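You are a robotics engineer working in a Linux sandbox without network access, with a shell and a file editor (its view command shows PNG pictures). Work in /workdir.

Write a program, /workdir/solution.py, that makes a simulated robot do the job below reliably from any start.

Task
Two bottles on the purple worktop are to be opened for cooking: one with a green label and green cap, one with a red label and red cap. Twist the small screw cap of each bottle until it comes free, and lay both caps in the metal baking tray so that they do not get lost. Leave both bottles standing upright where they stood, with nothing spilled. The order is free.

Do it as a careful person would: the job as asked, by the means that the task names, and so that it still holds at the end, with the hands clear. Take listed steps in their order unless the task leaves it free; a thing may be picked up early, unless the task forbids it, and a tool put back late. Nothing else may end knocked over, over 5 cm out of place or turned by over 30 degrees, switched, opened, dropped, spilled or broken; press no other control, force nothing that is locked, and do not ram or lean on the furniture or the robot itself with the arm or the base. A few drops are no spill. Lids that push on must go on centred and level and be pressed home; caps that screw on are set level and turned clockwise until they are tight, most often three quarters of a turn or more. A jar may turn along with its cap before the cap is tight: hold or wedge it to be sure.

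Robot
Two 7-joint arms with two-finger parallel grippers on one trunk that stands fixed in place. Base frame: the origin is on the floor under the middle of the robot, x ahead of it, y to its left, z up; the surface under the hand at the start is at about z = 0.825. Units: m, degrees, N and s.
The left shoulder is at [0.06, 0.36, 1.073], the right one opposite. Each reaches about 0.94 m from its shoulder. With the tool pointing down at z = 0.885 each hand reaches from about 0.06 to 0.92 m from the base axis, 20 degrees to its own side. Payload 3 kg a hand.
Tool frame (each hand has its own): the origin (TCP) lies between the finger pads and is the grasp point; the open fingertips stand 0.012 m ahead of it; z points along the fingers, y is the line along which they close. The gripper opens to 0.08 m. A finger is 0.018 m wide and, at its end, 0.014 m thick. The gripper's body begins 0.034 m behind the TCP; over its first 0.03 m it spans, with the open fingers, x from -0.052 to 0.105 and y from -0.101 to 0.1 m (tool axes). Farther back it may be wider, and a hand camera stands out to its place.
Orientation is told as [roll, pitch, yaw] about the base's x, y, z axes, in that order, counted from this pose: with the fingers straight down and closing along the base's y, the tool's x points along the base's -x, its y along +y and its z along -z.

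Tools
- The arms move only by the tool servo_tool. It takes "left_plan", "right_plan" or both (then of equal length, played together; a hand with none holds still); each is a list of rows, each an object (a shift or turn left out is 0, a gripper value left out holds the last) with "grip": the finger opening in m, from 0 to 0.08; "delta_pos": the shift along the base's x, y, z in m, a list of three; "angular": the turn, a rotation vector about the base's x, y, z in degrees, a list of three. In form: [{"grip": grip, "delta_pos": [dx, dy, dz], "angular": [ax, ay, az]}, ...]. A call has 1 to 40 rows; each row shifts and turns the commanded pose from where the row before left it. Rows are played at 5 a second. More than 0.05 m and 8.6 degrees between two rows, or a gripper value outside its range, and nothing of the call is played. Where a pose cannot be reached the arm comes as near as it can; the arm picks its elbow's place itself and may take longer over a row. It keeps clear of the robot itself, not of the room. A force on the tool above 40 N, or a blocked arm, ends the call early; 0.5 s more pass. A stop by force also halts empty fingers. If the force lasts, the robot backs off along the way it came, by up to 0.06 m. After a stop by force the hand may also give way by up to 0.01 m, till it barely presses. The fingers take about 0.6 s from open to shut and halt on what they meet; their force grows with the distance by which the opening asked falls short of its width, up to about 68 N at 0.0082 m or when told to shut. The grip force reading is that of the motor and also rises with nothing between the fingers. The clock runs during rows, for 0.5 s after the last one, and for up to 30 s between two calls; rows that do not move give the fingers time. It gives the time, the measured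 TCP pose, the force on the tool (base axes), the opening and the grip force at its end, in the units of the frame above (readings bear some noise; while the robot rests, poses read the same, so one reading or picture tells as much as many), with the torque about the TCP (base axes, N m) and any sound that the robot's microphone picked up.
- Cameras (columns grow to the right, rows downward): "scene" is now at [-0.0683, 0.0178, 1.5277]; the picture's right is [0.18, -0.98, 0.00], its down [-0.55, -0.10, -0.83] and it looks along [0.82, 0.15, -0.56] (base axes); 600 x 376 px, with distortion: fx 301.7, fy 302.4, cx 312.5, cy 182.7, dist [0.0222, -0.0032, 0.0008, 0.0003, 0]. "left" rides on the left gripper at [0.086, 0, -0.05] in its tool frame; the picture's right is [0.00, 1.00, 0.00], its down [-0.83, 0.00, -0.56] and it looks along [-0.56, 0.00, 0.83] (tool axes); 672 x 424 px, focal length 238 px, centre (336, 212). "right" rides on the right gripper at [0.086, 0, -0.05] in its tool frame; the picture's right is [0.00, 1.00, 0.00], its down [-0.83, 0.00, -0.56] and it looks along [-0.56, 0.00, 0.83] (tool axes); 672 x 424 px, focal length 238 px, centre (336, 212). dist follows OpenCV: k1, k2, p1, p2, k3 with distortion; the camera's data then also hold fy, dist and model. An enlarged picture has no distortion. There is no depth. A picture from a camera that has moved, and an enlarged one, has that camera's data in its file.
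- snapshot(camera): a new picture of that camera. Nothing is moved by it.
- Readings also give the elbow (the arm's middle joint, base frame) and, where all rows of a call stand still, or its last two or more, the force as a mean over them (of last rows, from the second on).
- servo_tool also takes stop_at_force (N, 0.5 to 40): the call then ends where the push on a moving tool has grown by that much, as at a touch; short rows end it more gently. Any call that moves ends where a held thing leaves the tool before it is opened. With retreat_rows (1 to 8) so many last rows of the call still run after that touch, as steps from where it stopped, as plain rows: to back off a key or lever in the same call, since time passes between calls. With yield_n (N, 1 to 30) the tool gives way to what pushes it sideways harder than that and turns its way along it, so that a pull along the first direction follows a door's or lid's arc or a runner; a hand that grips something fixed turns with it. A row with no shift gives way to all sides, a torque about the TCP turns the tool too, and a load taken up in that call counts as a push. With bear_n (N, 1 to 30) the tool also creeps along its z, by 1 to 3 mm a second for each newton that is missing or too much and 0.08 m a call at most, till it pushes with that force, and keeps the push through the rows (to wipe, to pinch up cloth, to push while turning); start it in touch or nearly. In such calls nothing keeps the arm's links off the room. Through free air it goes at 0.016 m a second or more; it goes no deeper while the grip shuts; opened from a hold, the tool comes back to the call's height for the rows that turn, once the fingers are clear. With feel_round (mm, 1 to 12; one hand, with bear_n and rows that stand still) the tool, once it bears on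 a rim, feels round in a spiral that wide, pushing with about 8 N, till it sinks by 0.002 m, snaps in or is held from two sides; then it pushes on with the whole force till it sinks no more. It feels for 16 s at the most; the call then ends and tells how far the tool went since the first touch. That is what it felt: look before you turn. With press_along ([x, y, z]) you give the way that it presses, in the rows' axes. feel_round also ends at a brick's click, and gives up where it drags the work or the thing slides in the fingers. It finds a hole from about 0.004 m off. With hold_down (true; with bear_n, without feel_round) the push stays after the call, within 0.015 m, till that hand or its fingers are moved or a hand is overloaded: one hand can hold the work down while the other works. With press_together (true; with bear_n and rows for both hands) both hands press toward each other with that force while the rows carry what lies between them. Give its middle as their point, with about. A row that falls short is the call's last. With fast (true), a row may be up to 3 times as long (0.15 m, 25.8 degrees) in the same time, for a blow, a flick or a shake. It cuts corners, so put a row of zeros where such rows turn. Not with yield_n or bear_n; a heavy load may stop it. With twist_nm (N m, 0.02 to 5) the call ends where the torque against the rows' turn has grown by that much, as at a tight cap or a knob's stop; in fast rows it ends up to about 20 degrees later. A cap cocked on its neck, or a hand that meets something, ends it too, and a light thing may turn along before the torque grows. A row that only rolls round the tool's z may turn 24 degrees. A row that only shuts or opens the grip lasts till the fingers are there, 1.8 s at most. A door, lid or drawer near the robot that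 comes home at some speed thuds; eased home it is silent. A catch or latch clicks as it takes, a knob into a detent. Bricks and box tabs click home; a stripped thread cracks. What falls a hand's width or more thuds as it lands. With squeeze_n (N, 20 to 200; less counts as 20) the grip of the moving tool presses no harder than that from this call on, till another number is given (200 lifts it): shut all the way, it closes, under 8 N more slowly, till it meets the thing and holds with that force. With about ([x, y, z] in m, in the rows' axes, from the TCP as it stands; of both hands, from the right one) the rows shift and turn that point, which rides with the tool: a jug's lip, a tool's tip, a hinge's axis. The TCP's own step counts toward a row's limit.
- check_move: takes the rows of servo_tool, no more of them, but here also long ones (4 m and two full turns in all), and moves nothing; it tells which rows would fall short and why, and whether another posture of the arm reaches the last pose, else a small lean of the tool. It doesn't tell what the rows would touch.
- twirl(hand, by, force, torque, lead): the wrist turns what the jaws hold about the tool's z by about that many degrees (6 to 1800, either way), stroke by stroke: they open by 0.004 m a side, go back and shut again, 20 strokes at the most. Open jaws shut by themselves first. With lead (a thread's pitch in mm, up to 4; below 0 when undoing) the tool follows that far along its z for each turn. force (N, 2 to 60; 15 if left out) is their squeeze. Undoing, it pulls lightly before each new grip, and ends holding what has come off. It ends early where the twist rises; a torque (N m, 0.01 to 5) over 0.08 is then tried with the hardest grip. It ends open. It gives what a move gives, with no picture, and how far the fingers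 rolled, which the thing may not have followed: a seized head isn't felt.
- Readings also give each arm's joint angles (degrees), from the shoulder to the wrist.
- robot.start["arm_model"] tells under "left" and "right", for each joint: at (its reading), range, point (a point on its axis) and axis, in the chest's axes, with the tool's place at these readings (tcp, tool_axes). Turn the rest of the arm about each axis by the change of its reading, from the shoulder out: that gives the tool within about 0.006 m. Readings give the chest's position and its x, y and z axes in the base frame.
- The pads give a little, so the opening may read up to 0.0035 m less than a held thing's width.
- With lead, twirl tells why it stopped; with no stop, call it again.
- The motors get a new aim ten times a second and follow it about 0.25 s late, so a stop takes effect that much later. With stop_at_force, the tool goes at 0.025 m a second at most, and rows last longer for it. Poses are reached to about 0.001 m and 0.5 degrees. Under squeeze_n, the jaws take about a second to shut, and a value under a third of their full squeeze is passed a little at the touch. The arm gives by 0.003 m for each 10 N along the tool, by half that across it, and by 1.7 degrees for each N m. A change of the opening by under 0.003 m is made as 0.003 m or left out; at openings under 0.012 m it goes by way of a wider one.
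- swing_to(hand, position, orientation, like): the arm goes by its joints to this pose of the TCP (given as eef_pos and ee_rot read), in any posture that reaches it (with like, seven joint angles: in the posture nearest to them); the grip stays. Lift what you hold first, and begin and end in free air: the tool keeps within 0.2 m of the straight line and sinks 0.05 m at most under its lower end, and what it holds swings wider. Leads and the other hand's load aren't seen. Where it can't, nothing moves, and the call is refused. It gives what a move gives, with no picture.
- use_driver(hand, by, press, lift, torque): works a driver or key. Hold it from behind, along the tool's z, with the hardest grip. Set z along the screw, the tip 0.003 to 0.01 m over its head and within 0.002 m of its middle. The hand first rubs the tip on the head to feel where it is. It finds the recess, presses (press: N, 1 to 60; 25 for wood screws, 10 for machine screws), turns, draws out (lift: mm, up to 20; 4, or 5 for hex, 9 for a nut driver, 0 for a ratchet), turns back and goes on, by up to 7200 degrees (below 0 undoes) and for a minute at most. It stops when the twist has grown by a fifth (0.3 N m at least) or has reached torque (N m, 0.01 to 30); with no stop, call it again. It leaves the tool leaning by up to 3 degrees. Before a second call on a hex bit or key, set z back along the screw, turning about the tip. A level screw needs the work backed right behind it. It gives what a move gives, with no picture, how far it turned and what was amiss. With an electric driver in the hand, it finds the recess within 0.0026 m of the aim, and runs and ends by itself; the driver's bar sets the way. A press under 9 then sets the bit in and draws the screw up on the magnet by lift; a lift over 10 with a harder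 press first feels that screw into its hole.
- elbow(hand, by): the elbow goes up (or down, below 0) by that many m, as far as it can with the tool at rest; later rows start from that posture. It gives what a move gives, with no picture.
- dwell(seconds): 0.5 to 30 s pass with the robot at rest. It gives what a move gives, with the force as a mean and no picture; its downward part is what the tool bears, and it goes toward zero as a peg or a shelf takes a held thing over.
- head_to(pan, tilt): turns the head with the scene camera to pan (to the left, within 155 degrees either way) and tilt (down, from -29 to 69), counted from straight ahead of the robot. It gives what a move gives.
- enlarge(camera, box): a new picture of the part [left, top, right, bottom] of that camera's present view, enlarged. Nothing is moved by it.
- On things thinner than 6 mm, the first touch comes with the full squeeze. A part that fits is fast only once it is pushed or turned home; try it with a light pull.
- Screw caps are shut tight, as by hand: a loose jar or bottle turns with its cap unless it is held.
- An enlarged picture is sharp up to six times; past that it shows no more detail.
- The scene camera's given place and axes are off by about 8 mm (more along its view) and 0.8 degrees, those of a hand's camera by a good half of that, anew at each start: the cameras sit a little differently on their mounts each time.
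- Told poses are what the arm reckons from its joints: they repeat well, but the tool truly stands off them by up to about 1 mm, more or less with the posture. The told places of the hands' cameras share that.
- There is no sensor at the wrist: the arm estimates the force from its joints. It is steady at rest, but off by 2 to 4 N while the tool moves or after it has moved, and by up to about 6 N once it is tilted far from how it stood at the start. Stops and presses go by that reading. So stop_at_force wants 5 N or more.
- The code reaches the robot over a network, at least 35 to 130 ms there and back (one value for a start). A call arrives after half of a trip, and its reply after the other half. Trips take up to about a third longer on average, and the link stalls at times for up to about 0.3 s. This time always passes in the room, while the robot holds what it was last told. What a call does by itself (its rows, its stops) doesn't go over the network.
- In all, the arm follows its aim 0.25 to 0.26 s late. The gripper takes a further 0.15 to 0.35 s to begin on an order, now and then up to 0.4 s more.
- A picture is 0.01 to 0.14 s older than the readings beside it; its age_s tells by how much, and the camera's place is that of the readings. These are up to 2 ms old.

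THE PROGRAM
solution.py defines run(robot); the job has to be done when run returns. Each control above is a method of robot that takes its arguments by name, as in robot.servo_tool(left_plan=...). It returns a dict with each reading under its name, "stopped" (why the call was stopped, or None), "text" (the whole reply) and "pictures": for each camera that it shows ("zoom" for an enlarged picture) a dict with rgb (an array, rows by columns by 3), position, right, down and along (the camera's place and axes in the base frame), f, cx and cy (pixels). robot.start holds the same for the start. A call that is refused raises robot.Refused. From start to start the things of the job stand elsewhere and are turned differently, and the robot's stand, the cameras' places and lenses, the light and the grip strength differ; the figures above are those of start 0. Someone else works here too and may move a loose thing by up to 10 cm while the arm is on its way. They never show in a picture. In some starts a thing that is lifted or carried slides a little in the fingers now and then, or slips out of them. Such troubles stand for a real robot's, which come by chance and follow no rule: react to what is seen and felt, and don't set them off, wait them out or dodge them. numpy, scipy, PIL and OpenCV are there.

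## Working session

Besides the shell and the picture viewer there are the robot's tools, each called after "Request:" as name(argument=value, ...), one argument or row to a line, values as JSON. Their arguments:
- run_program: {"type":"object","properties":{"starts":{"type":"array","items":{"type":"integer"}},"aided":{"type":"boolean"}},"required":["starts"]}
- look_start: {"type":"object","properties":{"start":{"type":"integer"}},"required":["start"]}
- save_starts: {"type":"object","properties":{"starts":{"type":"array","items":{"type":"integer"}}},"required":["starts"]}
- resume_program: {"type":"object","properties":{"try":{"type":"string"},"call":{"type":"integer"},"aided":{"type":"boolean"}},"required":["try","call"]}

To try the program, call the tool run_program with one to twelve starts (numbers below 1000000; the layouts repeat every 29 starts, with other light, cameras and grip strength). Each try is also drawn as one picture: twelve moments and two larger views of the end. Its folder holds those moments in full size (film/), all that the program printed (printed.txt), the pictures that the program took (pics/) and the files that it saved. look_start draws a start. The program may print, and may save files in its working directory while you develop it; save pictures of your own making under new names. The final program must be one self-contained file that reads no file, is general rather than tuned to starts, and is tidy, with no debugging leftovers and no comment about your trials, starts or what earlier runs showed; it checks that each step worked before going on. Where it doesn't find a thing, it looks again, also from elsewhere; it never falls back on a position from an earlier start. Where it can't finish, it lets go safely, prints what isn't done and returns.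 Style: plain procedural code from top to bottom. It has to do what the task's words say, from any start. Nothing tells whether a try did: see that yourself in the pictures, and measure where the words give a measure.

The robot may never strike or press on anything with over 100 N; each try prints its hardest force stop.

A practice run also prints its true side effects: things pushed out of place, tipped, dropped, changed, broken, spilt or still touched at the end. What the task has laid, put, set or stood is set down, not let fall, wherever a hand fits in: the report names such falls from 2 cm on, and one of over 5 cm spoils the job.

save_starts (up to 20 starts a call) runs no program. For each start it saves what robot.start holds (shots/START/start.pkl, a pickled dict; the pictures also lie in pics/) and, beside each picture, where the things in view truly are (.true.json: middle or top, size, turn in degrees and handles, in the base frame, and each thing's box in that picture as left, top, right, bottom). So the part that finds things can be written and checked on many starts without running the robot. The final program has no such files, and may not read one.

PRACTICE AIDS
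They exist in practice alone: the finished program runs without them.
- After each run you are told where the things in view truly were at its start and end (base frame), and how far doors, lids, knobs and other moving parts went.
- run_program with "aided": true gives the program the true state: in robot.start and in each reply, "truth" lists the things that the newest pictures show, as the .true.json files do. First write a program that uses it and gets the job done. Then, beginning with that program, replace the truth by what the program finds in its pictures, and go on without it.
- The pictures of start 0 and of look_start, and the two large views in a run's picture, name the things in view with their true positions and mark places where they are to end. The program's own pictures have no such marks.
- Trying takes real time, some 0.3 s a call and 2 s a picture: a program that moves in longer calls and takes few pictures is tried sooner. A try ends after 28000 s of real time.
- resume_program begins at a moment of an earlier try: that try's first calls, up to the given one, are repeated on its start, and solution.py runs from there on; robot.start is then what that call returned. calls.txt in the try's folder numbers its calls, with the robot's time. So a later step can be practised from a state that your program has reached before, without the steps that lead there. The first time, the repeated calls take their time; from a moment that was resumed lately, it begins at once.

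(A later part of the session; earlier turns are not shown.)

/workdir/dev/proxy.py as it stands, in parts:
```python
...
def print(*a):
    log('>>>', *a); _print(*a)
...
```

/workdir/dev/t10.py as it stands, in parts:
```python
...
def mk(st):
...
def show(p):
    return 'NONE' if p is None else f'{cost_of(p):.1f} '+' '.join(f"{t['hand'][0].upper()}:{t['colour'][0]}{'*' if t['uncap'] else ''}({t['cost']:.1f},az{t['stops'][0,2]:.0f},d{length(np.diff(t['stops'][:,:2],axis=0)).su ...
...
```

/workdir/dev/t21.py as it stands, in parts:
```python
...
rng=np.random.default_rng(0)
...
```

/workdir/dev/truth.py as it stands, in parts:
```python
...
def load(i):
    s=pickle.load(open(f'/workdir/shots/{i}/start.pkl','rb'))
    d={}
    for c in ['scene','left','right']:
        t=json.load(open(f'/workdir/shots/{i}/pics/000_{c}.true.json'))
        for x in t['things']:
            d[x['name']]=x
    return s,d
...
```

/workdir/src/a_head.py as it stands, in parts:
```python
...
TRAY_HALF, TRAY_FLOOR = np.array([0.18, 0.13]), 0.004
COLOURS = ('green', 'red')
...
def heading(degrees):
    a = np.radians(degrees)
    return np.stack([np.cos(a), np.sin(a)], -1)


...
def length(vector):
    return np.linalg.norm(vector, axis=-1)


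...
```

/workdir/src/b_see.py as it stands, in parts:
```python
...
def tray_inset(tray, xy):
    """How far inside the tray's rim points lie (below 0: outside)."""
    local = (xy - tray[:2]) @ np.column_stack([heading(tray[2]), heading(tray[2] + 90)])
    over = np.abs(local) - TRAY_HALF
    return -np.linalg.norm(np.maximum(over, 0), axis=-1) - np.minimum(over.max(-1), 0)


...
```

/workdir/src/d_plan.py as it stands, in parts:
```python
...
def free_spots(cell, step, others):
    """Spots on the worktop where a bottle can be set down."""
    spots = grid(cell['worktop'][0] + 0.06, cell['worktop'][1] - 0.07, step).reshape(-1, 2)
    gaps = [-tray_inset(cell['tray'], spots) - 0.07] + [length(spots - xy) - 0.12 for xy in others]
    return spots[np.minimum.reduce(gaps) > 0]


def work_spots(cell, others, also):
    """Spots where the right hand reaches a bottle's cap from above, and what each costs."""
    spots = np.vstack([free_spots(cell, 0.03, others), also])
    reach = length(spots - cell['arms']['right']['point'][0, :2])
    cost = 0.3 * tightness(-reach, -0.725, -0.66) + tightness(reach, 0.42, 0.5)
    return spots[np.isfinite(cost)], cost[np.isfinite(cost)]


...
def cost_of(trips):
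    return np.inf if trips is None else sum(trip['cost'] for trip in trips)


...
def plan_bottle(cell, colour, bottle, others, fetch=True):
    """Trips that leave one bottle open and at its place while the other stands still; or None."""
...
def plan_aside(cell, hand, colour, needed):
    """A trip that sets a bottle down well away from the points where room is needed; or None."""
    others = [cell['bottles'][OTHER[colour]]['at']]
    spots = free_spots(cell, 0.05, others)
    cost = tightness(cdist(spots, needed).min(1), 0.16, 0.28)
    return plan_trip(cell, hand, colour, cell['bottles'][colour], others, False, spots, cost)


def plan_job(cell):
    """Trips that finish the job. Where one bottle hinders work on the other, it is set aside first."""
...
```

Request:
run_program(
  starts=[29,30,33,36,40,43,44,46,48,51,55,56],
  aided=true,
)

```text
start 29: the program ran to its end; ended at 505 s after 327 calls; force stops 0; side effects: none; picture: runs/010_start29/film.png
truly, at the start (base frame, m): verjuice bottle middle [0.63, 0.381, 0.949], turned -153.0 degrees; baking tray middle [0.663, -0.138, 0.837], turned 170.0 degrees; vinegar bottle middle [0.813, 0.086, 0.949], turned 74.0 degrees; lid middle [0.63, 0.381, 1.068], turned -153.0 degrees; lid middle [0.813, 0.086, 1.068], turned 74.0 degrees
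truly, at the end (base frame, m): verjuice bottle middle [0.63, 0.381, 0.949], turned -152.0 degrees; baking tray middle [0.663, -0.138, 0.837], turned 170.0 degrees; vinegar bottle middle [0.815, 0.087, 0.949], turned 65.0 degrees; heater adapter cord middle [0.788, -0.559, 1.296]
truly, parts that move: oven knob turns from 0 (shut) to 210 (open) degrees: 0 at the start, 0 to 0 on the way, 0 at the end; front right burner knob turns from 0 (shut) to 160 (open) degrees: 0 at the start, 0 to 0 on the way, 0 at the end; cooker gas valve turns from 0 (shut) to 90 (open) degrees: 0 at the start, 0 to 0 on the way, 0 at the end; middle corner cupboard door turns from 0 (shut) to 100 (open) degrees: 0 at the start, 0 to 0 on the way, 0 at the end
Looking again, as the right hand was stopped: the held thing left the tool.
Both bottles are open and their caps lie in the tray.

start 30: the program ran to its end; ended at 461 s after 286 calls; force stops 0; side effects: none; picture: runs/010_start30/film.png
truly, at the start (base frame, m): verjuice bottle middle [0.827, 0.279, 0.949], turned -41.0 degrees; baking tray middle [0.688, -0.414, 0.837], turned 54.0 degrees; vinegar bottle middle [0.547, 0.102, 0.949], turned -120.0 degrees; lid middle [0.547, 0.102, 1.068], turned -120.0 degrees; lid middle [0.827, 0.279, 1.068], turned -41.0 degrees
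truly, at the end (base frame, m): verjuice bottle middle [0.827, 0.28, 0.949], turned -30.0 degrees; baking tray middle [0.688, -0.414, 0.837], turned 54.0 degrees; vinegar bottle middle [0.547, 0.103, 0.949], turned -121.0 degrees; heater adapter cord middle [0.788, -0.509, 1.296]
truly, parts that move: cooker gas valve turns from 0 (shut) to 90 (open) degrees: 0 at the start, 0 to 0 on the way, 0 at the end; right corner cupboard door turns from 0 (shut) to 100 (open) degrees: 0 at the start, 0 to 0 on the way, 0 at the end
Looking again, as the right hand was stopped: the held thing left the tool.
Both bottles are open and their caps lie in the tray.

start 33: the program ran to its end; ended at 442 s after 288 calls; force stops 0; side effects: none; picture: runs/010_start33/film.png
truly, at the start (base frame, m): verjuice bottle middle [0.718, 0.31, 0.949], turned 108.0 degrees; baking tray middle [0.684, -0.463, 0.837], turned -94.0 degrees; vinegar bottle middle [0.831, -0.055, 0.949], turned 80.0 degrees; lid middle [0.718, 0.31, 1.068], turned 108.0 degrees; lid middle [0.831, -0.055, 1.068], turned 80.0 degrees
truly, at the end (base frame, m): verjuice bottle middle [0.719, 0.309, 0.949], turned 104.0 degrees; baking tray middle [0.684, -0.463, 0.837], turned -94.0 degrees; vinegar bottle middle [0.831, -0.055, 0.949], turned 83.0 degrees; heater adapter cord middle [0.838, -0.559, 1.296]
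truly, parts that move: oven knob turns from 0 (shut) to 210 (open) degrees: 0 at the start, 0 to 0 on the way, 0 at the end; cooker gas valve turns from 0 (shut) to 90 (open) degrees: 0 at the start, 0 to 0 on the way, 0 at the end; right corner cupboard door turns from 0 (shut) to 100 (open) degrees: 0 at the start, 0 to 0 on the way, 0 at the end
Looking again, as the right hand was stopped: the held thing left the tool.
Both bottles are open and their caps lie in the tray.

start 36: the program ran to its end; ended at 495 s after 326 calls; force stops 0; side effects: none; picture: runs/010_start36/film.png
truly, at the start (base frame, m): verjuice bottle middle [0.63, 0.046, 0.949], turned 170.0 degrees; baking tray middle [0.765, -0.524, 0.837], turned -54.0 degrees; vinegar bottle middle [0.94, -0.171, 0.949], turned 21.0 degrees; lid middle [0.63, 0.046, 1.068], turned 170.0 degrees; lid middle [0.94, -0.171, 1.068], turned 21.0 degrees; heater adapter cord middle [0.888, -0.609, 1.296]
truly, at the end (base frame, m): verjuice bottle middle [0.629, 0.046, 0.949], turned 171.0 degrees; baking tray middle [0.765, -0.524, 0.837], turned -54.0 degrees; vinegar bottle middle [0.941, -0.171, 0.949], turned 20.0 degrees
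truly, parts that move: cooker gas valve turns from 0 (shut) to 90 (open) degrees: 0 at the start, 0 to 0 on the way, 0 at the end; right corner cupboard door turns from 0 (shut) to 100 (open) degrees: 0 at the start, 0 to 0 on the way, 0 at the end
Looking again, as the right hand was stopped: the held thing left the tool.
Both bottles are open and their caps lie in the tray.

start 40: the program ran to its end; ended at 344 s after 207 calls; force stops 0; side effects: none; picture: runs/010_start40/film.png
truly, at the start (base frame, m): verjuice bottle middle [0.573, -0.085, 0.949], turned 140.0 degrees; baking tray middle [0.684, -0.515, 0.837], turned 136.0 degrees; vinegar bottle middle [0.686, -0.052, 0.949], turned -111.0 degrees; lid middle [0.573, -0.085, 1.068], turned 140.0 degrees; lid middle [0.686, -0.052, 1.068], turned -111.0 degrees
truly, at the end (base frame, m): verjuice bottle middle [0.574, -0.085, 0.949], turned 140.0 degrees; baking tray middle [0.684, -0.515, 0.837], turned 136.0 degrees; vinegar bottle middle [0.687, -0.052, 0.949], turned -111.0 degrees; heater adapter cord middle [0.788, -0.609, 1.296]
truly, parts that move: cooker gas valve turns from 0 (shut) to 90 (open) degrees: 0 at the start, 0 to 0 on the way, 0 at the end
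Looking again, as the right hand was stopped: the held thing left the tool.
Both bottles are open and their caps lie in the tray.

start 43: the program ran to its end; ended at 420 s after 256 calls; force stops 0; side effects: none; picture: runs/010_start43/film.png
truly, at the start (base frame, m): verjuice bottle middle [0.694, 0.1, 0.949], turned 140.0 degrees; baking tray middle [0.692, -0.49, 0.837], turned 56.0 degrees; vinegar bottle middle [0.677, -0.152, 0.949], turned 39.0 degrees; lid middle [0.677, -0.152, 1.068], turned 39.0 degrees; lid middle [0.694, 0.1, 1.068], turned 140.0 degrees; heater adapter cord middle [0.838, -0.559, 1.296]
truly, at the end (base frame, m): verjuice bottle middle [0.693, 0.1, 0.949], turned 139.0 degrees; baking tray middle [0.692, -0.49, 0.837], turned 56.0 degrees; vinegar bottle middle [0.677, -0.152, 0.949], turned 39.0 degrees; heater adapter cord middle [0.838, -0.559, 1.296]
truly, parts that move: cooker gas valve turns from 0 (shut) to 90 (open) degrees: 0 at the start, 0 to 0 on the way, 0 at the end; right corner cupboard door turns from 0 (shut) to 100 (open) degrees: 0 at the start, 0 to 0 on the way, 0 at the end
Looking again, as the right hand was stopped: the held thing left the tool.
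Both bottles are open and their caps lie in the tray.

start 44: the program ran to its end; ended at 377 s after 218 calls; force stops 0; side effects: none; picture: runs/010_start44/film.png
truly, at the start (base frame, m): verjuice bottle middle [0.611, -0.082, 0.949], turned 20.0 degrees; baking tray middle [0.726, -0.431, 0.837], turned -88.0 degrees; vinegar bottle middle [0.765, -0.1, 0.949], turned -42.0 degrees; lid middle [0.611, -0.082, 1.068], turned 20.0 degrees; lid middle [0.765, -0.1, 1.068], turned -42.0 degrees; heater adapter cord middle [0.838, -0.509, 1.296]
truly, at the end (base frame, m): verjuice bottle middle [0.611, -0.082, 0.949], turned 20.0 degrees; baking tray middle [0.726, -0.431, 0.837], turned -88.0 degrees; vinegar bottle middle [0.766, -0.099, 0.949], turned -42.0 degrees; heater adapter cord middle [0.838, -0.509, 1.296]
truly, parts that move: right corner cupboard door turns from 0 (shut) to 100 (open) degrees: 0 at the start, 0 to 0 on the way, 0 at the end; cooker gas valve turns from 0 (shut) to 90 (open) degrees: 0 at the start, 0 to 0 on the way, 0 at the end
Looking again, as the right hand was stopped: the held thing left the tool.
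Both bottles are open and their caps lie in the tray.

start 46: the program ran to its end; ended at 483 s after 310 calls; force stops 0; side effects: none; picture: runs/010_start46/film.png
truly, at the start (base frame, m): verjuice bottle middle [0.629, -0.044, 0.949], turned -36.0 degrees; baking tray middle [0.777, -0.431, 0.837], turned -23.0 degrees; vinegar bottle middle [0.865, -0.084, 0.949], turned -70.0 degrees; lid middle [0.629, -0.044, 1.068], turned -36.0 degrees; lid middle [0.865, -0.084, 1.068], turned -70.0 degrees
truly, at the end (base frame, m): verjuice bottle middle [0.629, -0.043, 0.949], turned -39.0 degrees; baking tray middle [0.777, -0.431, 0.837], turned -23.0 degrees; vinegar bottle middle [0.867, -0.083, 0.949], turned -72.0 degrees
truly, parts that move: cooker gas valve turns from 0 (shut) to 90 (open) degrees: 0 at the start, 0 to 0 on the way, 0 at the end; right corner cupboard door turns from 0 (shut) to 100 (open) degrees: 0 at the start, 0 to 0 on the way, 0 at the end
Looking again, as the right hand was stopped: the held thing left the tool.
Both bottles are open and their caps lie in the tray.

start 48: the program ran to its end; ended at 534 s after 359 calls; force stops 0; side effects: none; picture: runs/010_start48/film.png
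truly, at the start (base frame, m): verjuice bottle middle [0.765, 0.196, 0.949], turned -59.0 degrees; baking tray middle [0.779, -0.325, 0.837], turned 74.0 degrees; vinegar bottle middle [0.643, 0.092, 0.949], turned -65.0 degrees; lid middle [0.643, 0.092, 1.068], turned -65.0 degrees; lid middle [0.765, 0.196, 1.068], turned -59.0 degrees
truly, at the end (base frame, m): verjuice bottle middle [0.765, 0.197, 0.949], turned -58.0 degrees; baking tray middle [0.779, -0.325, 0.837], turned 74.0 degrees; vinegar bottle middle [0.643, 0.092, 0.949], turned -66.0 degrees
truly, parts that move: cooker gas valve turns from 0 (shut) to 90 (open) degrees: 0 at the start, 0 to 0 on the way, 0 at the end; middle corner cupboard door turns from 0 (shut) to 100 (open) degrees: 0 at the start, 0 to 0 on the way, 0 at the end
Looking again, as the right hand was stopped: the held thing left the tool.
Both bottles are open and their caps lie in the tray.

start 51: the program ran to its end; ended at 549 s after 314 calls; force stops 0; side effects: none; picture: runs/010_start51/film.png
truly, at the start (base frame, m): verjuice bottle middle [0.783, 0.14, 0.949], turned -113.0 degrees; baking tray middle [0.703, -0.497, 0.837], turned 73.0 degrees; vinegar bottle middle [0.626, -0.141, 0.949], turned -155.0 degrees; lid middle [0.783, 0.14, 1.068], turned -113.0 degrees; lid middle [0.626, -0.141, 1.068], turned -155.0 degrees
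truly, at the end (base frame, m): verjuice bottle middle [0.782, 0.139, 0.949], turned -113.0 degrees; baking tray middle [0.703, -0.497, 0.837], turned 73.0 degrees; vinegar bottle middle [0.626, -0.141, 0.949], turned -155.0 degrees; heater adapter cord middle [0.838, -0.559, 1.296]
truly, parts that move: cooker gas valve turns from 0 (shut) to 90 (open) degrees: 0 at the start, 0 to 0 on the way, 0 at the end; middle corner cupboard door turns from 0 (shut) to 100 (open) degrees: 0 at the start, 0 to 0 on the way, 0 at the end
Looking again, as the right hand was stopped: the held thing left the tool.
Looking again, as the green cap is not seen in the tray.
Both bottles are open and their caps lie in the tray.

start 55: the program ran to its end; ended at 413 s after 262 calls; force stops 0; side effects: none; picture: runs/010_start55/film.png
truly, at the start (base frame, m): verjuice bottle middle [0.576, -0.256, 0.949], turned -18.0 degrees; baking tray middle [0.682, -0.604, 0.837], turned -86.0 degrees; vinegar bottle middle [0.795, -0.208, 0.949], turned -130.0 degrees; lid middle [0.576, -0.256, 1.068], turned -18.0 degrees
truly, at the end (base frame, m): verjuice bottle middle [0.576, -0.255, 0.949], turned -18.0 degrees; baking tray middle [0.682, -0.604, 0.837], turned -86.0 degrees; vinegar bottle middle [0.794, -0.208, 0.949], turned -131.0 degrees; heater adapter cord middle [0.838, -0.609, 1.296]
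truly, parts that move: right corner cupboard door turns from 0 (shut) to 100 (open) degrees: 0 at the start, 0 to 0 on the way, 0 at the end; cooker gas valve turns from 0 (shut) to 90 (open) degrees: 0 at the start, 0 to 0 on the way, 0 at the end
Looking again, as the right hand was stopped: the held thing left the tool.
Both bottles are open and their caps lie in the tray.

start 56: the program ran to its end; ended at 495 s after 345 calls; force stops 0; side effects: none; picture: runs/010_start56/film.png
truly, at the start (base frame, m): verjuice bottle middle [0.582, -0.157, 0.949], turned -18.0 degrees; baking tray middle [0.711, -0.422, 0.837], turned -12.0 degrees; vinegar bottle middle [0.82, -0.134, 0.949], turned 20.0 degrees; heater adapter cord middle [0.788, -0.559, 1.296]; lid middle [0.582, -0.157, 1.068], turned -18.0 degrees; lid middle [0.82, -0.134, 1.068], turned 20.0 degrees
truly, at the end (base frame, m): verjuice bottle middle [0.582, -0.156, 0.949], turned -19.0 degrees; baking tray middle [0.711, -0.422, 0.837], turned -12.0 degrees; vinegar bottle middle [0.82, -0.134, 0.949], turned 23.0 degrees; heater adapter cord middle [0.788, -0.559, 1.296]
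truly, parts that move: cooker gas valve turns from 0 (shut) to 90 (open) degrees: 0 at the start, 0 to 0 on the way, 0 at the end
Looking again, as the right hand was stopped: the held thing left the tool.
Both bottles are open and their caps lie in the tray.
```

```bash
cd /workdir; for s in 29 30 33 36 40 43 44 46 48 51 55 56; do f=runs/010_start$s/log.txt; echo "== $s $(grep DROPPED $f | cut -c1-70) | $(grep '# stock' $f | sed -n 2p | sed -E 's/.*\}\} //' | sed 's/array//g') | $(grep 'fetch_cap>grip' $f | tail -1 | sed -E 's/.*servo (.) (\[[^]]*\]).* w ([0-9.]+).*/\1 \2 \3/') | trips $(grep -c 'take_bottle>swing' $f)"; done
python3 - <<'EOF'
import cv2,glob,numpy as np
ims=[]
for s in (29,30,33,36,40,43,44,46,48,51,55,56):
    f=sorted(glob.glob(f'runs/010_start{s}/pics/*_right.png'))[-1]
    im=cv2.imread(f)[:300,60:612]; cv2.putText(im,str(s),(5,25),0,0.8,(0,255,255),2); ims.append(cv2.resize(im,None,fx=.8,fy=.8,interpolation=cv2.INTER_AREA))
cv2.imwrite('dev/a.png',np.vstack([np.hstack(ims[i:i+3]) for i in range(0,12,3)]))
EOF
```

```text
== 29 DROPPED in move 2 row 6 of 11 [0.6471, -0.0392, 1.13] | {'green': ([ 0.594, -0.109]), 'red': ([ 0.612, -0.037])} | L [0.6126, -0.037, 0.8438] 0.0327 | trips 4
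== 30 DROPPED in move 2 row 4 of 10 [0.7287, -0.2112, 1.1306] | {} | R [0.765, -0.166, 0.8399] 0.0358 | trips 3
== 33 DROPPED in move 3 row 7 of 13 [0.669, -0.3902, 0.9845] | {'green': ([ 0.662, -0.343])} | R [0.6624, -0.3435, 0.8432] 0.0325 | trips 3
== 36 DROPPED in move 2 row 6 of 11 [0.7057, -0.4353, 1.1304] | {'red': ([ 0.706, -0.434])} | R [0.7053, -0.434, 0.8441] 0.0326 | trips 5
== 40 DROPPED in move 3 row 7 of 13 [0.6705, -0.5351, 0.9855] | {'green': ([ 0.645, -0.432]), 'red': ([ 0.672, -0.534])} | R [0.6726, -0.5341, 0.8438] 0.0328 | trips 2
== 43 DROPPED in move 2 row 17 of 20 [0.7178, -0.3984, 1.1299] | {'green': ([ 0.719, -0.403])} | R [0.7192, -0.4028, 0.8436] 0.0327 | trips 3
== 44 DROPPED in move 2 row 12 of 13 [0.6947, -0.3599, 1.1306] | {'green': ([ 0.704, -0.376])} | R [0.7039, -0.3764, 0.8434] 0.0324 | trips 2
== 46 DROPPED in move 3 row 12 of 13 [0.8155, -0.4103, 0.9001] | {'green': ([ 0.817, -0.412]), 'red': ([ 0.715, -0.385])} | R [0.8202, -0.4119, 0.8438] 0.0326 | trips 3
== 48 DROPPED in move 2 row 2 of 14 [0.6547, -0.0294, 1.1303] | {'green': ([ 0.658, -0.189])} | R [0.6554, -0.1863, 0.8403] 0.0325 | trips 5
== 51 DROPPED in move 2 row 1 of 22 [0.6048, 0.0331, 1.1305] | {} | R [0.6473, -0.0099, 0.8399] 0.0324 | trips 3
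== 55 DROPPED in move 3 row 3 of 13 [0.645, -0.6353, 1.0959] | {'green': ([ 0.692, -0.529]), 'red': ([ 0.641, -0.601])} | R [0.6438, -0.5982, 0.8435] 0.0328 | trips 3
== 56 DROPPED in move 2 row 7 of 20 [0.6972, -0.1617, 1.13] | {'green': ([ 0.645, -0.385]), 'red': ([ 0.696, -0.16 ])} | R [0.6961, -0.16, 0.8399] 0.0329 | trips 5
```

View /workdir/dev/a.png

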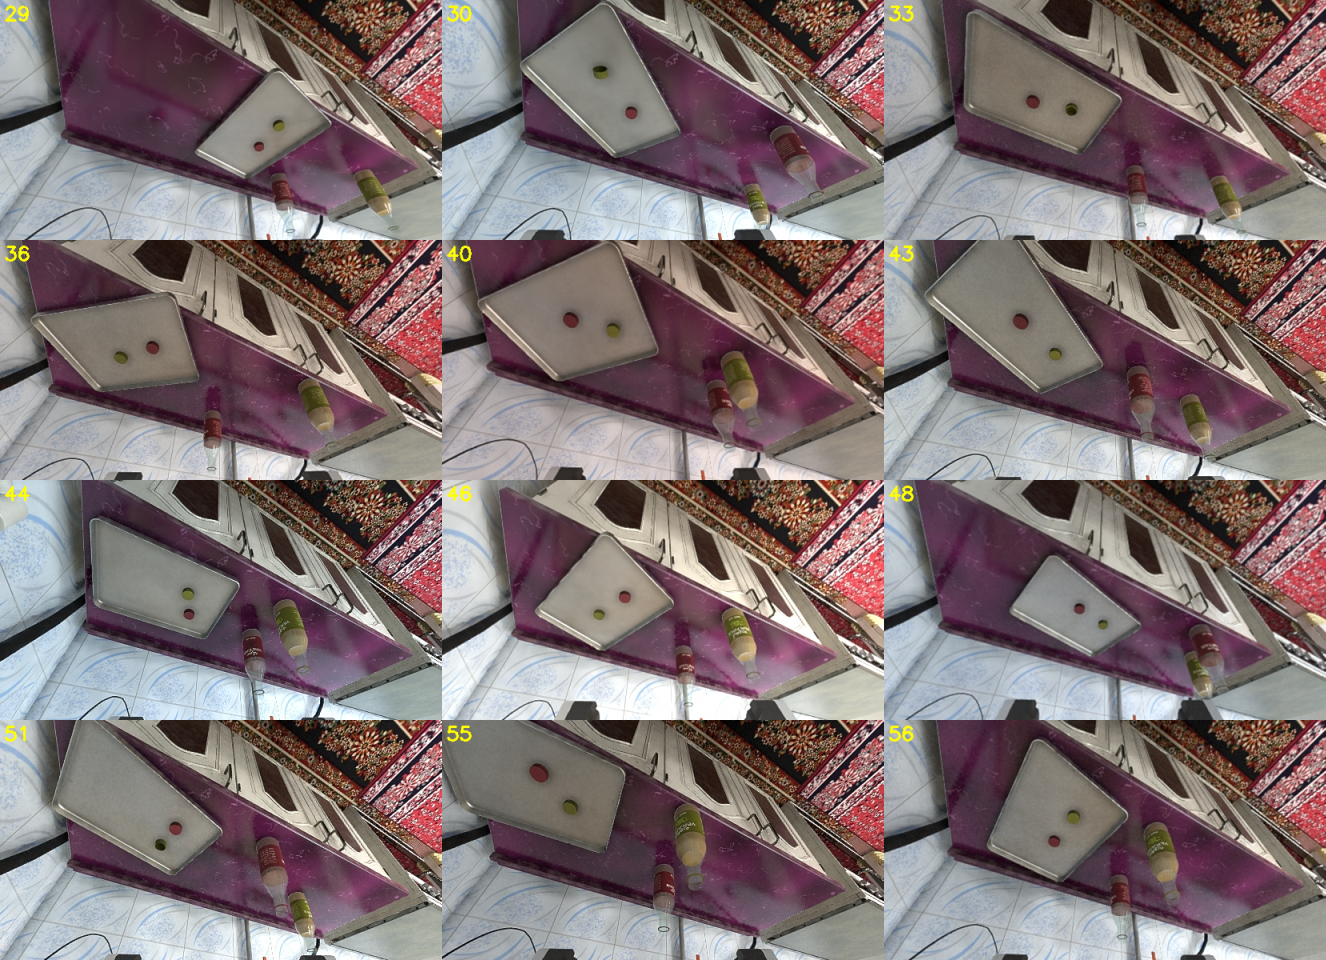

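```bash
cd /workdir && for s in 30 33 51; do echo == $s; grep "find_cap green\|DROPPED\|>>>\|cap_is_on green" runs/010_start$s/log.txt | cut -c1-90; grep -A12 DROPPED runs/010_start$s/log.txt | grep "TRUTH lid" ; done; grep -A14 "fetch_cap>touch_down" runs/010_start30/log.txt | cut -c1-200 | head -20
```

```text
== 30
   # cap_is_on green 0.7699967 8
   # find_cap green [0.837 0.28 ] 0.13
DROPPED in move 2 row 4 of 10 [0.7287, -0.2112, 1.1306]
>>> Looking again, as the right hand was stopped: the held thing left the tool.
   # cap_is_on green 0.0 9
   # find_cap green [ 0.738 -0.119] 0.17
   # cap_is_on green 0.0 7
   # find_cap green [ 0.762 -0.169] 0.61
   # find_cap green [ 0.765 -0.166] 0.84
   # find_cap green [ 0.623 -0.462] 0.88
   # cap_is_on green 0.0 8
   # find_cap green [ 0.618 -0.466] 0.53
>>> Both bottles are open and their caps lie in the tray.
      TRUTH lid [0.761, -0.167, 0.842] yaw -37.0 tilt 90
== 33
   # cap_is_on green 1.0 8
   # find_cap green [0.722 0.312] 0.17
DROPPED in move 3 row 7 of 13 [0.669, -0.3902, 0.9845]
>>> Looking again, as the right hand was stopped: the held thing left the tool.
   # cap_is_on green 0.0 9
   # find_cap green [ 0.662 -0.343] 0.84
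   # find_cap green [ 0.662 -0.343] 0.78
   # find_cap green [ 0.67  -0.385] 0.82
   # cap_is_on green 0.0 7
   # find_cap green [ 0.671 -0.385] 0.73
>>> Both bottles are open and their caps lie in the tray.
      TRUTH lid [0.662, -0.342, 0.837] yaw 56.0 tilt 180
      TRUTH lid [0.831, -0.055, 1.068] yaw 80.0 tilt 0
== 51
   # cap_is_on green 0.98521924 8
   # find_cap green [0.794 0.14 ] 0.13
DROPPED in move 2 row 1 of 22 [0.6048, 0.0331, 1.1305]
>>> Looking again, as the right hand was stopped: the held thing left the tool.
   # cap_is_on green 0.0 9
   # find_cap green [0.608 0.038] 0.29
   # cap_is_on green 0.0 8
   # find_cap green [ 0.65  -0.022] 0.54
   # find_cap green [ 0.65  -0.022] 0.81
   # find_cap green [ 0.645 -0.01 ] 0.81
>>> Looking again, as the green cap is not seen in the tray.
   # cap_is_on green 0.0 8
   # find_cap green [ 0.644 -0.01 ] 0.65
   # find_cap green [ 0.647 -0.01 ] 0.77
   # find_cap green [ 0.77  -0.435] 0.76
   # cap_is_on green 0.0 9
   # find_cap green [ 0.77  -0.436] 0.58
>>> Both bottles are open and their caps lie in the tray.
247 t=389.9 work>fetch_cap>touch_down servo R [0.7643, -0.1663, 0.8751] [0.0, 0.0, 35.2] F [-1.5, -1.8, -1.4] M [0.37, -0.08, -0.08] w 0.0547 0.1 q [12, 45, 4, 80, -4, 55, -18]
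248 t=396.7 work>fetch_cap>touch_down servo R [0.765, -0.166, 0.8399] [0.0, 0.0, 35.2] F [-1.0, -1.6, -0.7] M [0.35, -0.15, -0.16] w 0.0547 0.0 q [12, 48, 4, 80, -4, 52, -18]
249 t=398.7 work>fetch_cap>grip servo R [0.765, -0.166, 0.8399] [0.0, 0.0, 35.2] F [-1.0, -1.6, -0.9] M [0.35, -0.15, -0.17] w 0.0358 41.6 q [12, 48, 4, 80, -4, 52, -18]
250 t=400.5 work>fetch_cap servo R [0.7648, -0.1659, 0.9008] [0.0, 0.0, 35.2] F [-2.7, 0.4, -1.0] M [0.03, -0.33, -0.39] w 0.0355 41.1 q [12, 43, 5, 80, -4, 57, -18]
      TRUTH lid [0.763, -0.168, 0.903] yaw -41.0 tilt 91
251 t=405.3 work>fetch_cap servo R [0.7257, -0.1792, 1.1297] [0.0, 0.0, 35.2] F [-1.7, -1.9, -1.3] M [0.28, -0.01, -0.42] w 0.0355 40.8 q [11, 25, 6, 75, -3, 80, -19]
      TRUTH lid [0.724, -0.181, 1.132] yaw -42.0 tilt 91
   # way down right 0.33502044277573195
252 t=409.3 work>fetch_cap>lay_cap servo R [0.6206, -0.465, 1.1304] [-0.2, 0.0, 9.4] F [-1.5, -0.3, 0.1] M [0.09, -0.07, -0.02] w 0.0355 40.4 q [-4, 2, -6, 107, 0, 71, -20]
      TRUTH lid [0.618, -0.466, 1.132] yaw -68.0 tilt 91
      TRUTH lid [0.695, -0.359, 0.837] yaw 76.0 tilt 0
253 pic right work>fetch_cap>lay_cap
   # bottle_has_left red 0.0 0.0
   # tray_has_left 0.0
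254 t=412.6 work>fetch_cap>lay_cap servo R [0.6208, -0.4648, 0.8997] [-0.2, 0.0, 9.4] F [-2.2, -0.4, 0.0] M [0.04, -0.29, -0.07] w 0.0355 40.0 q [-5, 18, -6, 123, 2, 40, -22]
      TRUTH lid [0.618, -0.465, 0.902] yaw -68.0 tilt 91
```

```bash
cd /workdir && cat dev/t18.py; cat dev/t10.py | head -30
```

```text
exec(open('dev/t10.py').read().split("if __name__")[0])
import copy
seed=int(sys.argv[1]); rng=np.random.default_rng(seed); bad=[]; n=0
for st in range(29):
    base=mk(st)
    for k in range(4):
        while True:
            cell=copy.deepcopy(base); d=rng.uniform(0.05,0.10)*heading(rng.uniform(0,360)); what=('green','red','green','red','tray')[rng.integers(5)]
            if what=='tray': cell['tray'][:2]+=d
            else: cell['bottles'][what]['at']+=d; cell['bottles'][what]['home']+=d
            G,R=(cell['bottles'][c]['at'] for c in COLOURS); lo,hi=cell['worktop']
            if length(G-R)>0.09 and all(-tray_inset(cell['tray'],x)>0.05 and np.all(x>lo+0.04) and np.all(x<hi-0.04) for x in (G,R)): break
        p=plan_job(cell); n+=1
        if sum(t['uncap'] for t in p)<2:
            print(st,what,d,'G',G,'R',R,'T',cell['tray'],'wt',cell['worktop'].ravel(),show(p),flush=True); bad.append(cell)
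print(len(bad),'of',n); pickle.dump(bad,open(f'dev/bad{seed}.pkl','wb'))
import sys,time,pickle; sys.path.insert(0,'dev'); from truth import load
for f in 'a_head b_see c_arm d_plan'.split(): exec(open(f'src/{f}.py').read())
np.set_printoptions(precision=2, suppress=True, linewidth=200)
def debug(*a): pass
def mk(st):
    s,d=load(st)
    M={'offset':np.zeros(6),'cast':np.ones(3)}
    wt=find_worktop([develop(s['pictures'][c],M) for c in ('left','right','scene')])
    fx=round(wt[0,0]/0.05)*0.05; yl=round(wt[1,1]/0.05)*0.05
    cell={'arms':{h:arm_model(s,h) for h in HANDS},'worktop':np.array([[fx,yl-1.23],[fx+0.45,yl]]),'loose':{},'failed':{'left':[],'right':[]},
      'tray':np.array([*d['baking tray']['centre'][:2],d['baking tray']['yaw']]),
      'bottles':{c:{'at':np.array(d[n]['centre'][:2]),'home':np.array(d[n]['centre'][:2]),'turned':0.,'capped':True} for c,n in zip(COLOURS,('verjuice bottle','vinegar bottle'))}}
    cell['lookout']={h:posture(cell,h,(LOOKOUT*MIRROR[h])[None])[0][0] for h in HANDS}
    return cell
def show(p):
    return 'NONE' if p is None else f'{cost_of(p):.1f} '+' '.join(f"{t['hand'][0].upper()}:{t['colour'][0]}{'*' if t['uncap'] else ''}({t['cost']:.1f},az{t['stops'][0,2]:.0f},d{length(np.diff(t['stops'][:,:2],axis=0)).sum():.2f})" for t in p)
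if __name__=='__main__':
  for st in range(29):
    cell=mk(st); t=time.time(); p=plan_job(cell)
    if st==0: print(cell['lookout'], p[0]['first'])
    print(st,cell['worktop'][0],show(p),f'{time.time()-t:.1f}s',flush=True)
```

```bash
cd /workdir && cat > dev/t27.py <<'EOF'
exec(open('dev/t10.py').read().split("if __name__")[0])
import copy
cells=[mk(st) for st in range(29)]
pickle.dump(cells,open('dev/cells.pkl','wb'))
for st,c in enumerate(cells):
    G,R=(c['bottles'][k]['at'] for k in COLOURS); lo=c['worktop'][0]
    print(st,lo,'G',G-lo,'R',R-lo,'T',c['tray']-[*lo,0],'GR %.2f'%length(G-R),'gap %.3f'%min(-tray_inset(c['tray'],x) for x in (G,R)))
EOF
python3 dev/t27.py
```

```text
0 [ 0.5  -0.68] G [0.13 1.06] R [0.31 0.77] T [  0.16   0.54 170.  ] GR 0.35 gap 0.117
1 [ 0.5  -0.63] G [0.33 0.91] R [0.05 0.73] T [ 0.19  0.22 54.  ] GR 0.33 gap 0.326
2 [ 0.5  -0.63] G [0.1 1. ] R [0.27 0.78] T [  0.16   0.49 -21.  ] GR 0.27 gap 0.186
3 [ 0.55 -0.68] G [0.18 0.8 ] R [0.29 0.74] T [ 0.17  0.25 47.  ] GR 0.14 gap 0.284
4 [ 0.5  -0.68] G [0.22 0.99] R [0.33 0.62] T [  0.18   0.22 -94.  ] GR 0.38 gap 0.237
5 [ 0.55 -0.68] G [0.23 0.92] R [0.18 0.68] T [  0.24   0.29 101.  ] GR 0.25 gap 0.209
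6 [ 0.55 -0.63] G [0.07 0.76] R [0.3  0.52] T [   0.16    0.23 -171.  ] GR 0.33 gap 0.140
7 [ 0.6  -0.73] G [0.03 0.78] R [0.34 0.56] T [  0.16   0.21 -54.  ] GR 0.38 gap 0.219
8 [ 0.55 -0.73] G [0.34 0.84] R [0.22 0.43] T [ 0.17  0.22 -7.  ] GR 0.43 gap 0.078
9 [ 0.55 -0.73] G [0.03 0.7 ] R [0.31 0.74] T [  0.26   0.33 -82.  ] GR 0.28 gap 0.217
10 [ 0.55 -0.68] G [0.31 1.03] R [0.03 0.67] T [ 0.26  0.4  95.  ] GR 0.46 gap 0.136
11 [ 0.5  -0.73] G [0.07 0.65] R [0.19 0.68] T [  0.18   0.21 136.  ] GR 0.12 gap 0.223
12 [ 0.55 -0.68] G [0.19 1.04] R [0.26 0.69] T [   0.15    0.22 -104.  ] GR 0.36 gap 0.305
13 [ 0.55 -0.68] G [0.29 0.73] R [0.13 0.85] T [  0.18   0.27 108.  ] GR 0.20 gap 0.249
14 [ 0.55 -0.68] G [0.14 0.78] R [0.13 0.53] T [ 0.14  0.19 56.  ] GR 0.25 gap 0.116
15 [ 0.55 -0.63] G [0.06 0.55] R [0.21 0.53] T [  0.18   0.2  -88.  ] GR 0.16 gap 0.149
16 [ 0.5  -0.68] G [0.17 0.82] R [0.16 0.63] T [0.23 0.43 6.  ] GR 0.19 gap 0.077
17 [ 0.6  -0.68] G [0.03 0.64] R [0.26 0.6 ] T [  0.18   0.25 -23.  ] GR 0.24 gap 0.200
18 [ 0.5  -0.63] G [0.06 0.73] R [0.06 0.4 ] T [ 0.24  0.16 -5.  ] GR 0.33 gap 0.095
19 [ 0.6  -0.73] G [0.16 0.93] R [0.04 0.82] T [ 0.18  0.4  74.  ] GR 0.16 gap 0.217
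20 [ 0.55 -0.68] G [0.18 1.  ] R [0.31 0.77] T [  0.22   0.39 124.  ] GR 0.26 gap 0.185
21 [ 0.55 -0.68] G [0.34 1.01] R [0.1  0.81] T [ 0.21  0.26 15.  ] GR 0.32 gap 0.432
22 [ 0.55 -0.68] G [0.23 0.82] R [0.08 0.54] T [ 0.15  0.18 73.  ] GR 0.32 gap 0.146
23 [ 0.55 -0.68] G [0.19 0.76] R [0.09 0.8 ] T [   0.13    0.16 -104.  ] GR 0.11 gap 0.412
24 [ 0.55 -0.73] G [0.04 0.83] R [0.2  0.65] T [   0.19    0.14 -100.  ] GR 0.25 gap 0.325
25 [ 0.6  -0.68] G [0.09 0.77] R [0.26 0.7 ] T [   0.13    0.32 -110.  ] GR 0.19 gap 0.229
26 [ 0.55 -0.73] G [0.03 0.47] R [0.24 0.52] T [  0.13   0.13 -86.  ] GR 0.22 gap 0.175
27 [ 0.5  -0.68] G [0.08 0.52] R [0.32 0.55] T [  0.21   0.26 -12.  ] GR 0.24 gap 0.102
28 [ 0.6  -0.63] G [0.04 0.51] R [0.11 0.63] T [ 0.16  0.1  45.  ] GR 0.14 gap 0.249
```

```bash
cd /workdir && cat > dev/t28.py <<'EOF'
# the planner on made-up layouts like those of the starts
exec(open('dev/t10.py').read().split("if __name__")[0])
import copy
seed,N=int(sys.argv[1]),int(sys.argv[2]); rng=np.random.default_rng(seed); bad=[]; costs=[]; ts=[]
base=pickle.load(open('dev/cells.pkl','rb'))[0]
for k in range(N):
    cell=copy.deepcopy(base); lo=np.array([rng.choice([.5,.55,.55,.6]),rng.choice([-.63,-.68,-.68,-.73])]); cell['worktop']=np.array([lo,lo+[.45,1.23]])
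    while True:
        T=np.array([rng.uniform(.13,.26),rng.uniform(.1,.55),rng.uniform(0,180)])+[*lo,0]
        G,R=(lo+[rng.uniform(.03,.34),rng.uniform(.4,1.06)] for _ in range(2))
        if G[1]<R[1]-.14: continue
        if length(G-R)>0.105 and all(-tray_inset(T,x)>0.07 and x[1]>T[1]+.18 for x in (G,R)): break
    cell['tray']=T
    for c,x in zip(COLOURS,(G,R)): cell['bottles'][c].update(at=x.copy(),home=x.copy())
    t=time.time(); p=plan_job(cell); ts.append(time.time()-t)
    if sum(t['uncap'] for t in p)<2:
        print('G',G,'R',R,'T',T,'wt',lo,show(p),flush=True); bad.append(cell)
    else: costs.append(cost_of(p))
print(len(bad),'of',N,'cost',np.percentile(costs,[50,90,100]),'time',np.percentile(ts,[50,90,100])); pickle.dump(bad,open(f'dev/bad{seed}.pkl','wb'))
EOF
export OMP_NUM_THREADS=1; timeout 560 python3 dev/t28.py 11 120 > dev/o1.txt 2>&1 & timeout 560 python3 dev/t28.py 12 120 > dev/o2.txt 2>&1; wait; cut -c1-200 dev/o1.txt dev/o2.txt | tail -30
```

```text
G [0.87 0.23] R [0.76 0.19] T [ 0.76 -0.14 29.53] wt [ 0.55 -0.68] 1.8 L:r*(1.8,az-38,d0.42)
G [0.88 0.31] R [0.87 0.19] T [  0.71  -0.26 134.89] wt [ 0.55 -0.63] 3.0 L:g*(3.0,az-51,d0.69)
G [0.54 0.09] R [0.64 0.15] T [  0.72  -0.13 146.27] wt [ 0.5  -0.63] 2.9 L:g*(2.9,az-47,d0.00)
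G [0.7  0.08] R [ 0.94 -0.03] T [  0.81  -0.29 148.48] wt [ 0.6  -0.63] 1.5 L:g*(1.5,az-96,d0.23)
G [0.66 0.13] R [0.8  0.19] T [  0.73  -0.17 124.26] wt [ 0.5  -0.68] 1.4 L:g*(1.4,az-51,d0.19)
G [0.75 0.32] R [0.88 0.23] T [ 0.76 -0.16 77.04] wt [ 0.6  -0.68] 0.0 
G [0.66 0.37] R [0.85 0.22] T [ 0.7  -0.24 51.99] wt [ 0.55 -0.68] 1.9 L:g*(1.9,az-59,d0.67)
G [0.59 0.37] R [0.85 0.22] T [ 0.72 -0.11 22.54] wt [ 0.55 -0.63] 1.9 L:g*(1.9,az-59,d0.56)
G [0.71 0.37] R [0.82 0.32] T [  0.84  -0.23 123.03] wt [ 0.6  -0.68] 2.2 L:g*(2.2,az-23,d0.79)
G [0.82 0.17] R [0.75 0.25] T [  0.78  -0.13 103.18] wt [ 0.55 -0.68] 1.8 L:r*(1.8,az-57,d0.42)
G [0.75 0.36] R [0.87 0.15] T [  0.78  -0.19 173.4 ] wt [ 0.55 -0.68] 1.9 L:g*(1.9,az-78,d0.70)
G [0.87 0.23] R [0.69 0.3 ] T [  0.78  -0.16 101.27] wt [ 0.55 -0.63] 1.8 L:r*(1.8,az-77,d0.51)
12 of 120 cost [5.02 6.26 7.54] time [2.41 7.14 9.88]
G [0.84 0.38] R [0.88 0.27] T [  0.83  -0.22 150.25] wt [ 0.6  -0.68] 4.5 L:g*(4.5,az-23,d0.77)
G [0.76 0.4 ] R [0.94 0.03] T [  0.76  -0.26 154.69] wt [ 0.6  -0.63] 2.2 L:g*(2.2,az-69,d0.77)
G [0.9  0.07] R [0.73 0.12] T [ 0.8  -0.22 62.58] wt [ 0.6  -0.73] 1.6 L:r*(1.6,az-86,d0.29)
G [0.58 0.36] R [0.79 0.23] T [ 0.72 -0.14 38.02] wt [ 0.55 -0.68] 1.9 L:g*(1.9,az-59,d0.65)
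G [0.74 0.29] R [0.7  0.42] T [ 0.81 -0.33 69.46] wt [ 0.6  -0.63] 0.0 
G [0.84 0.21] R [0.77 0.31] T [  0.76  -0.19 140.34] wt [ 0.6  -0.68] 0.0 
G [0.94 0.34] R [0.73 0.38] T [ 0.76 -0.15 97.32] wt [ 0.6  -0.63] 0.0 
G [0.74 0.05] R [ 0.66 -0.08] T [ 0.78 -0.32 67.05] wt [ 0.6  -0.73] 5.4 L:r*(5.4,az-48,d0.00)
G [0.84 0.31] R [0.83 0.2 ] T [  0.83  -0.51 126.39] wt [ 0.6  -0.73] 0.0 
G [0.9  0.24] R [0.81 0.1 ] T [ 0.76 -0.17  3.02] wt [ 0.6  -0.63] 2.0 L:r*(2.0,az-37,d0.34)
G [0.7  0.32] R [0.91 0.06] T [  0.77  -0.22 156.87] wt [ 0.6  -0.63] 0.0 
11 of 120 cost [5.08 6.44 9.07] time [ 2.99  6.79 10.86]
```

```bash
cd /workdir && cat > dev/t29.py <<'EOF'
exec(open('dev/t10.py').read().split("if __name__")[0])
bad=sum((pickle.load(open(f'dev/bad{k}.pkl','rb')) for k in (2,11,12)),[])
import matplotlib; 
EOF
cat > dev/t29.py <<'EOF'
exec(open('dev/t10.py').read().split("if __name__")[0])
bad=sum((pickle.load(open(f'dev/bad{k}.pkl','rb')) for k in (2,11,12)),[])
ims=[]
for n,cell in enumerate(bad):
    im=np.full((190,330,3),255,np.uint8); P=lambda p:(int(150-p[1]*240),int(180-(p[0]-.4)*240))
    lo,hi=cell['worktop']; cv2.rectangle(im,P(lo),P(hi),(200,120,200),1)
    t=cell['tray']; cs=t[:2]+np.array([(1,1),(1,-1),(-1,-1),(-1,1)])*TRAY_HALF@np.array([heading(t[2]),heading(t[2]+90)])
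    cv2.fillPoly(im,[np.array([P(c) for c in cs])],(170,170,170))
    for s in work_spots(cell,[],np.empty((0,2)))[0]: cv2.circle(im,P(s),1,(255,0,0),-1)
    txt=str(n)
    for c,col in zip(COLOURS,((0,160,0),(0,0,220))):
        cv2.circle(im,P(cell['bottles'][c]['at']),8,col,-1)
        txt+=f" {c[0]}:{cost_of(plan_bottle(cell,c,cell['bottles'][c],[])):.1f}"
    cv2.putText(im,txt,(5,12),0,.45,(0,0,0),1); ims.append(im)
while len(ims)%4: ims.append(ims[0]*0)
cv2.imwrite('dev/a.png',np.vstack([np.hstack(ims[i:i+4]) for i in range(0,len(ims),4)]))
EOF
python3 dev/t29.py
```

```text
(no output)
```

View /workdir/dev/a.png

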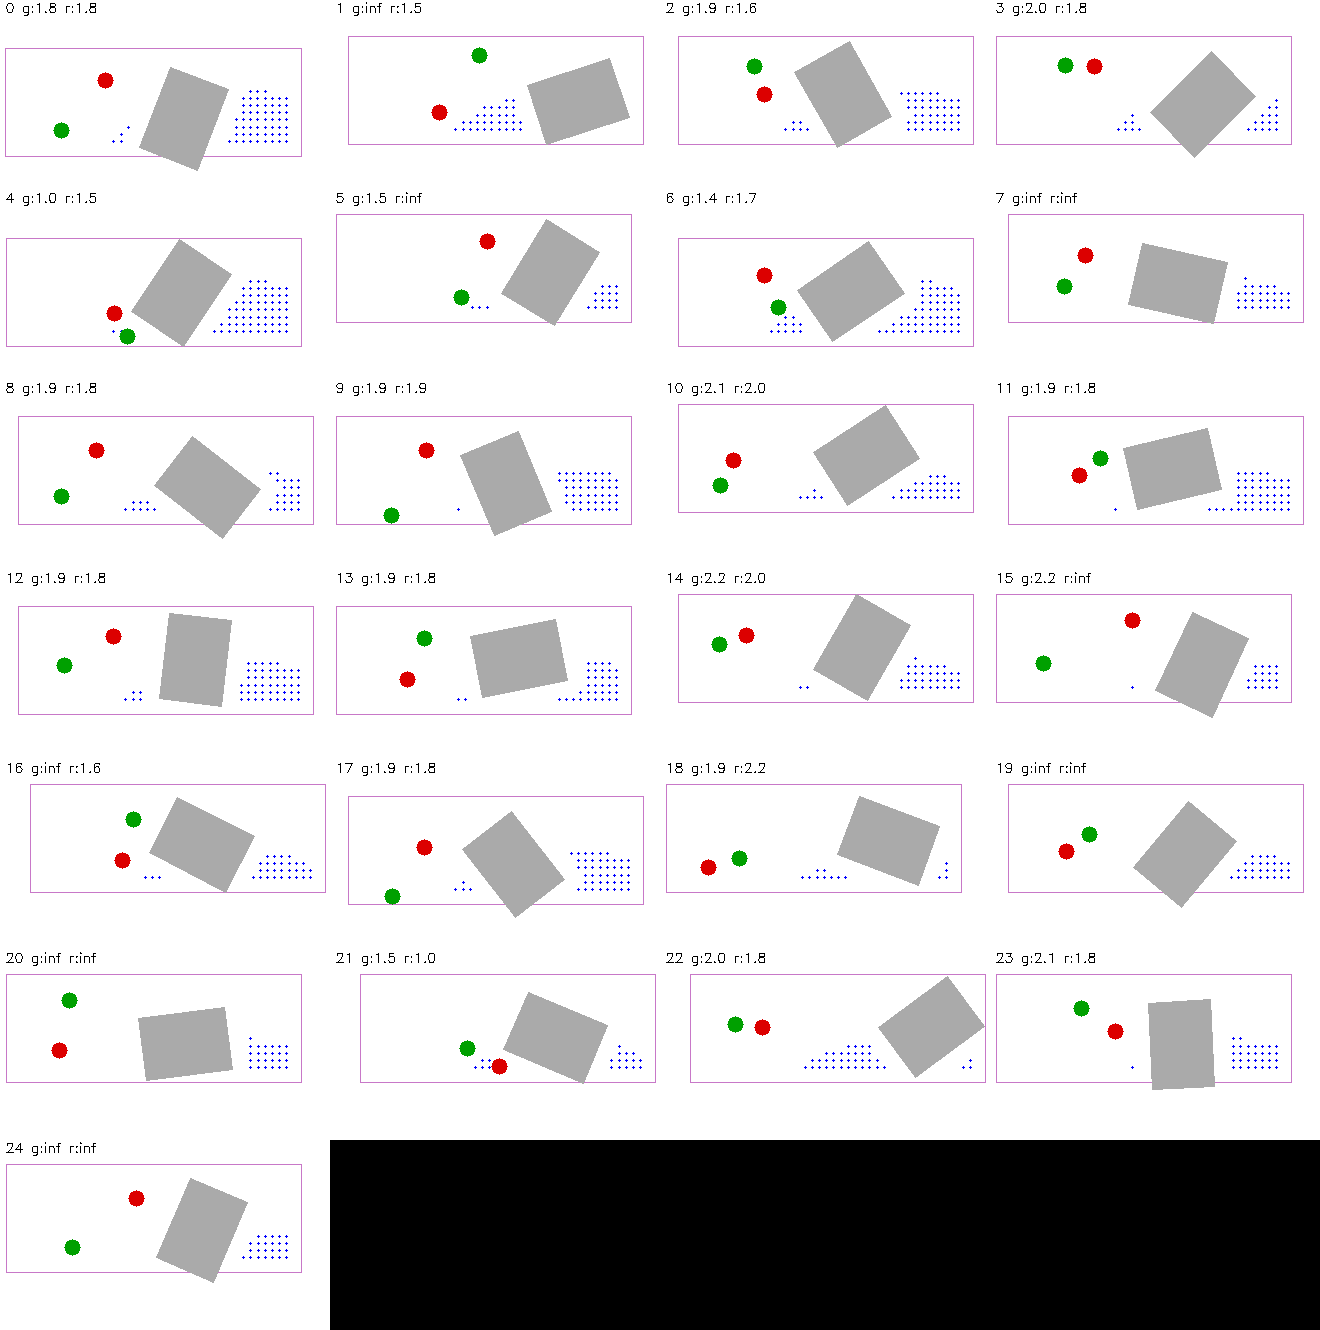

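```bash
cd /workdir && cp -r src dev/src_v10 && cat > dev/t30.py <<'EOF'
exec(open('dev/t10.py').read().split("if __name__")[0])
bad=sum((pickle.load(open(f'dev/bad{k}.pkl','rb')) for k in (2,11,12)),[])
src=open('src/d_plan.py').read()
V={'least':[("min(1), 0.16, 0.28)","min(1), 0.08, 0.28)")],
   'edge':[("min(1), 0.16, 0.28)","min(1), 0.08, 0.28)"),("cell['worktop'][0] + 0.06, cell['worktop'][1] - 0.07","cell['worktop'][0] + 0.05, cell['worktop'][1] - 0.05"),("spots) - 0.07]","spots) - 0.06]")],
   'base':[]}
for v in sys.argv[1:]:
    s=src
    for a,b in V[v]: assert a in s,a; s=s.replace(a,b)
    exec(s); t=time.time()
    res=[sum(t['uncap'] for t in plan_job(c))==2 for c in bad]
    print(v,sum(res),'left',[i for i,r in enumerate(res) if not r],round(time.time()-t),flush=True)
EOF
export OMP_NUM_THREADS=1; python3 dev/t30.py least & python3 dev/t30.py edge; wait; python3 - <<'EOF'
import sys; sys.path.insert(0,'dev'); from truth import load
s,_=load(0)
for h in ('left','right'): print(h,s['arm_model'][h]['range'])
EOF
```

```text
least 11 left [1, 5, 7, 10, 14, 15, 16, 17, 18, 19, 20, 21, 22, 24] 58
edge 14 left [1, 5, 7, 10, 14, 15, 17, 18, 19, 20, 22] 69
left [[-164.0, 164.0], [-99.0, 99.0], [-164.0, 164.0], [6.0, 174.0], [-164.0, 164.0], [-33.0, 179.0], [-209.0, 119.0]]
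right [[-164.0, 164.0], [-99.0, 99.0], [-164.0, 164.0], [6.0, 174.0], [-164.0, 164.0], [-33.0, 179.0], [-209.0, 119.0]]
```

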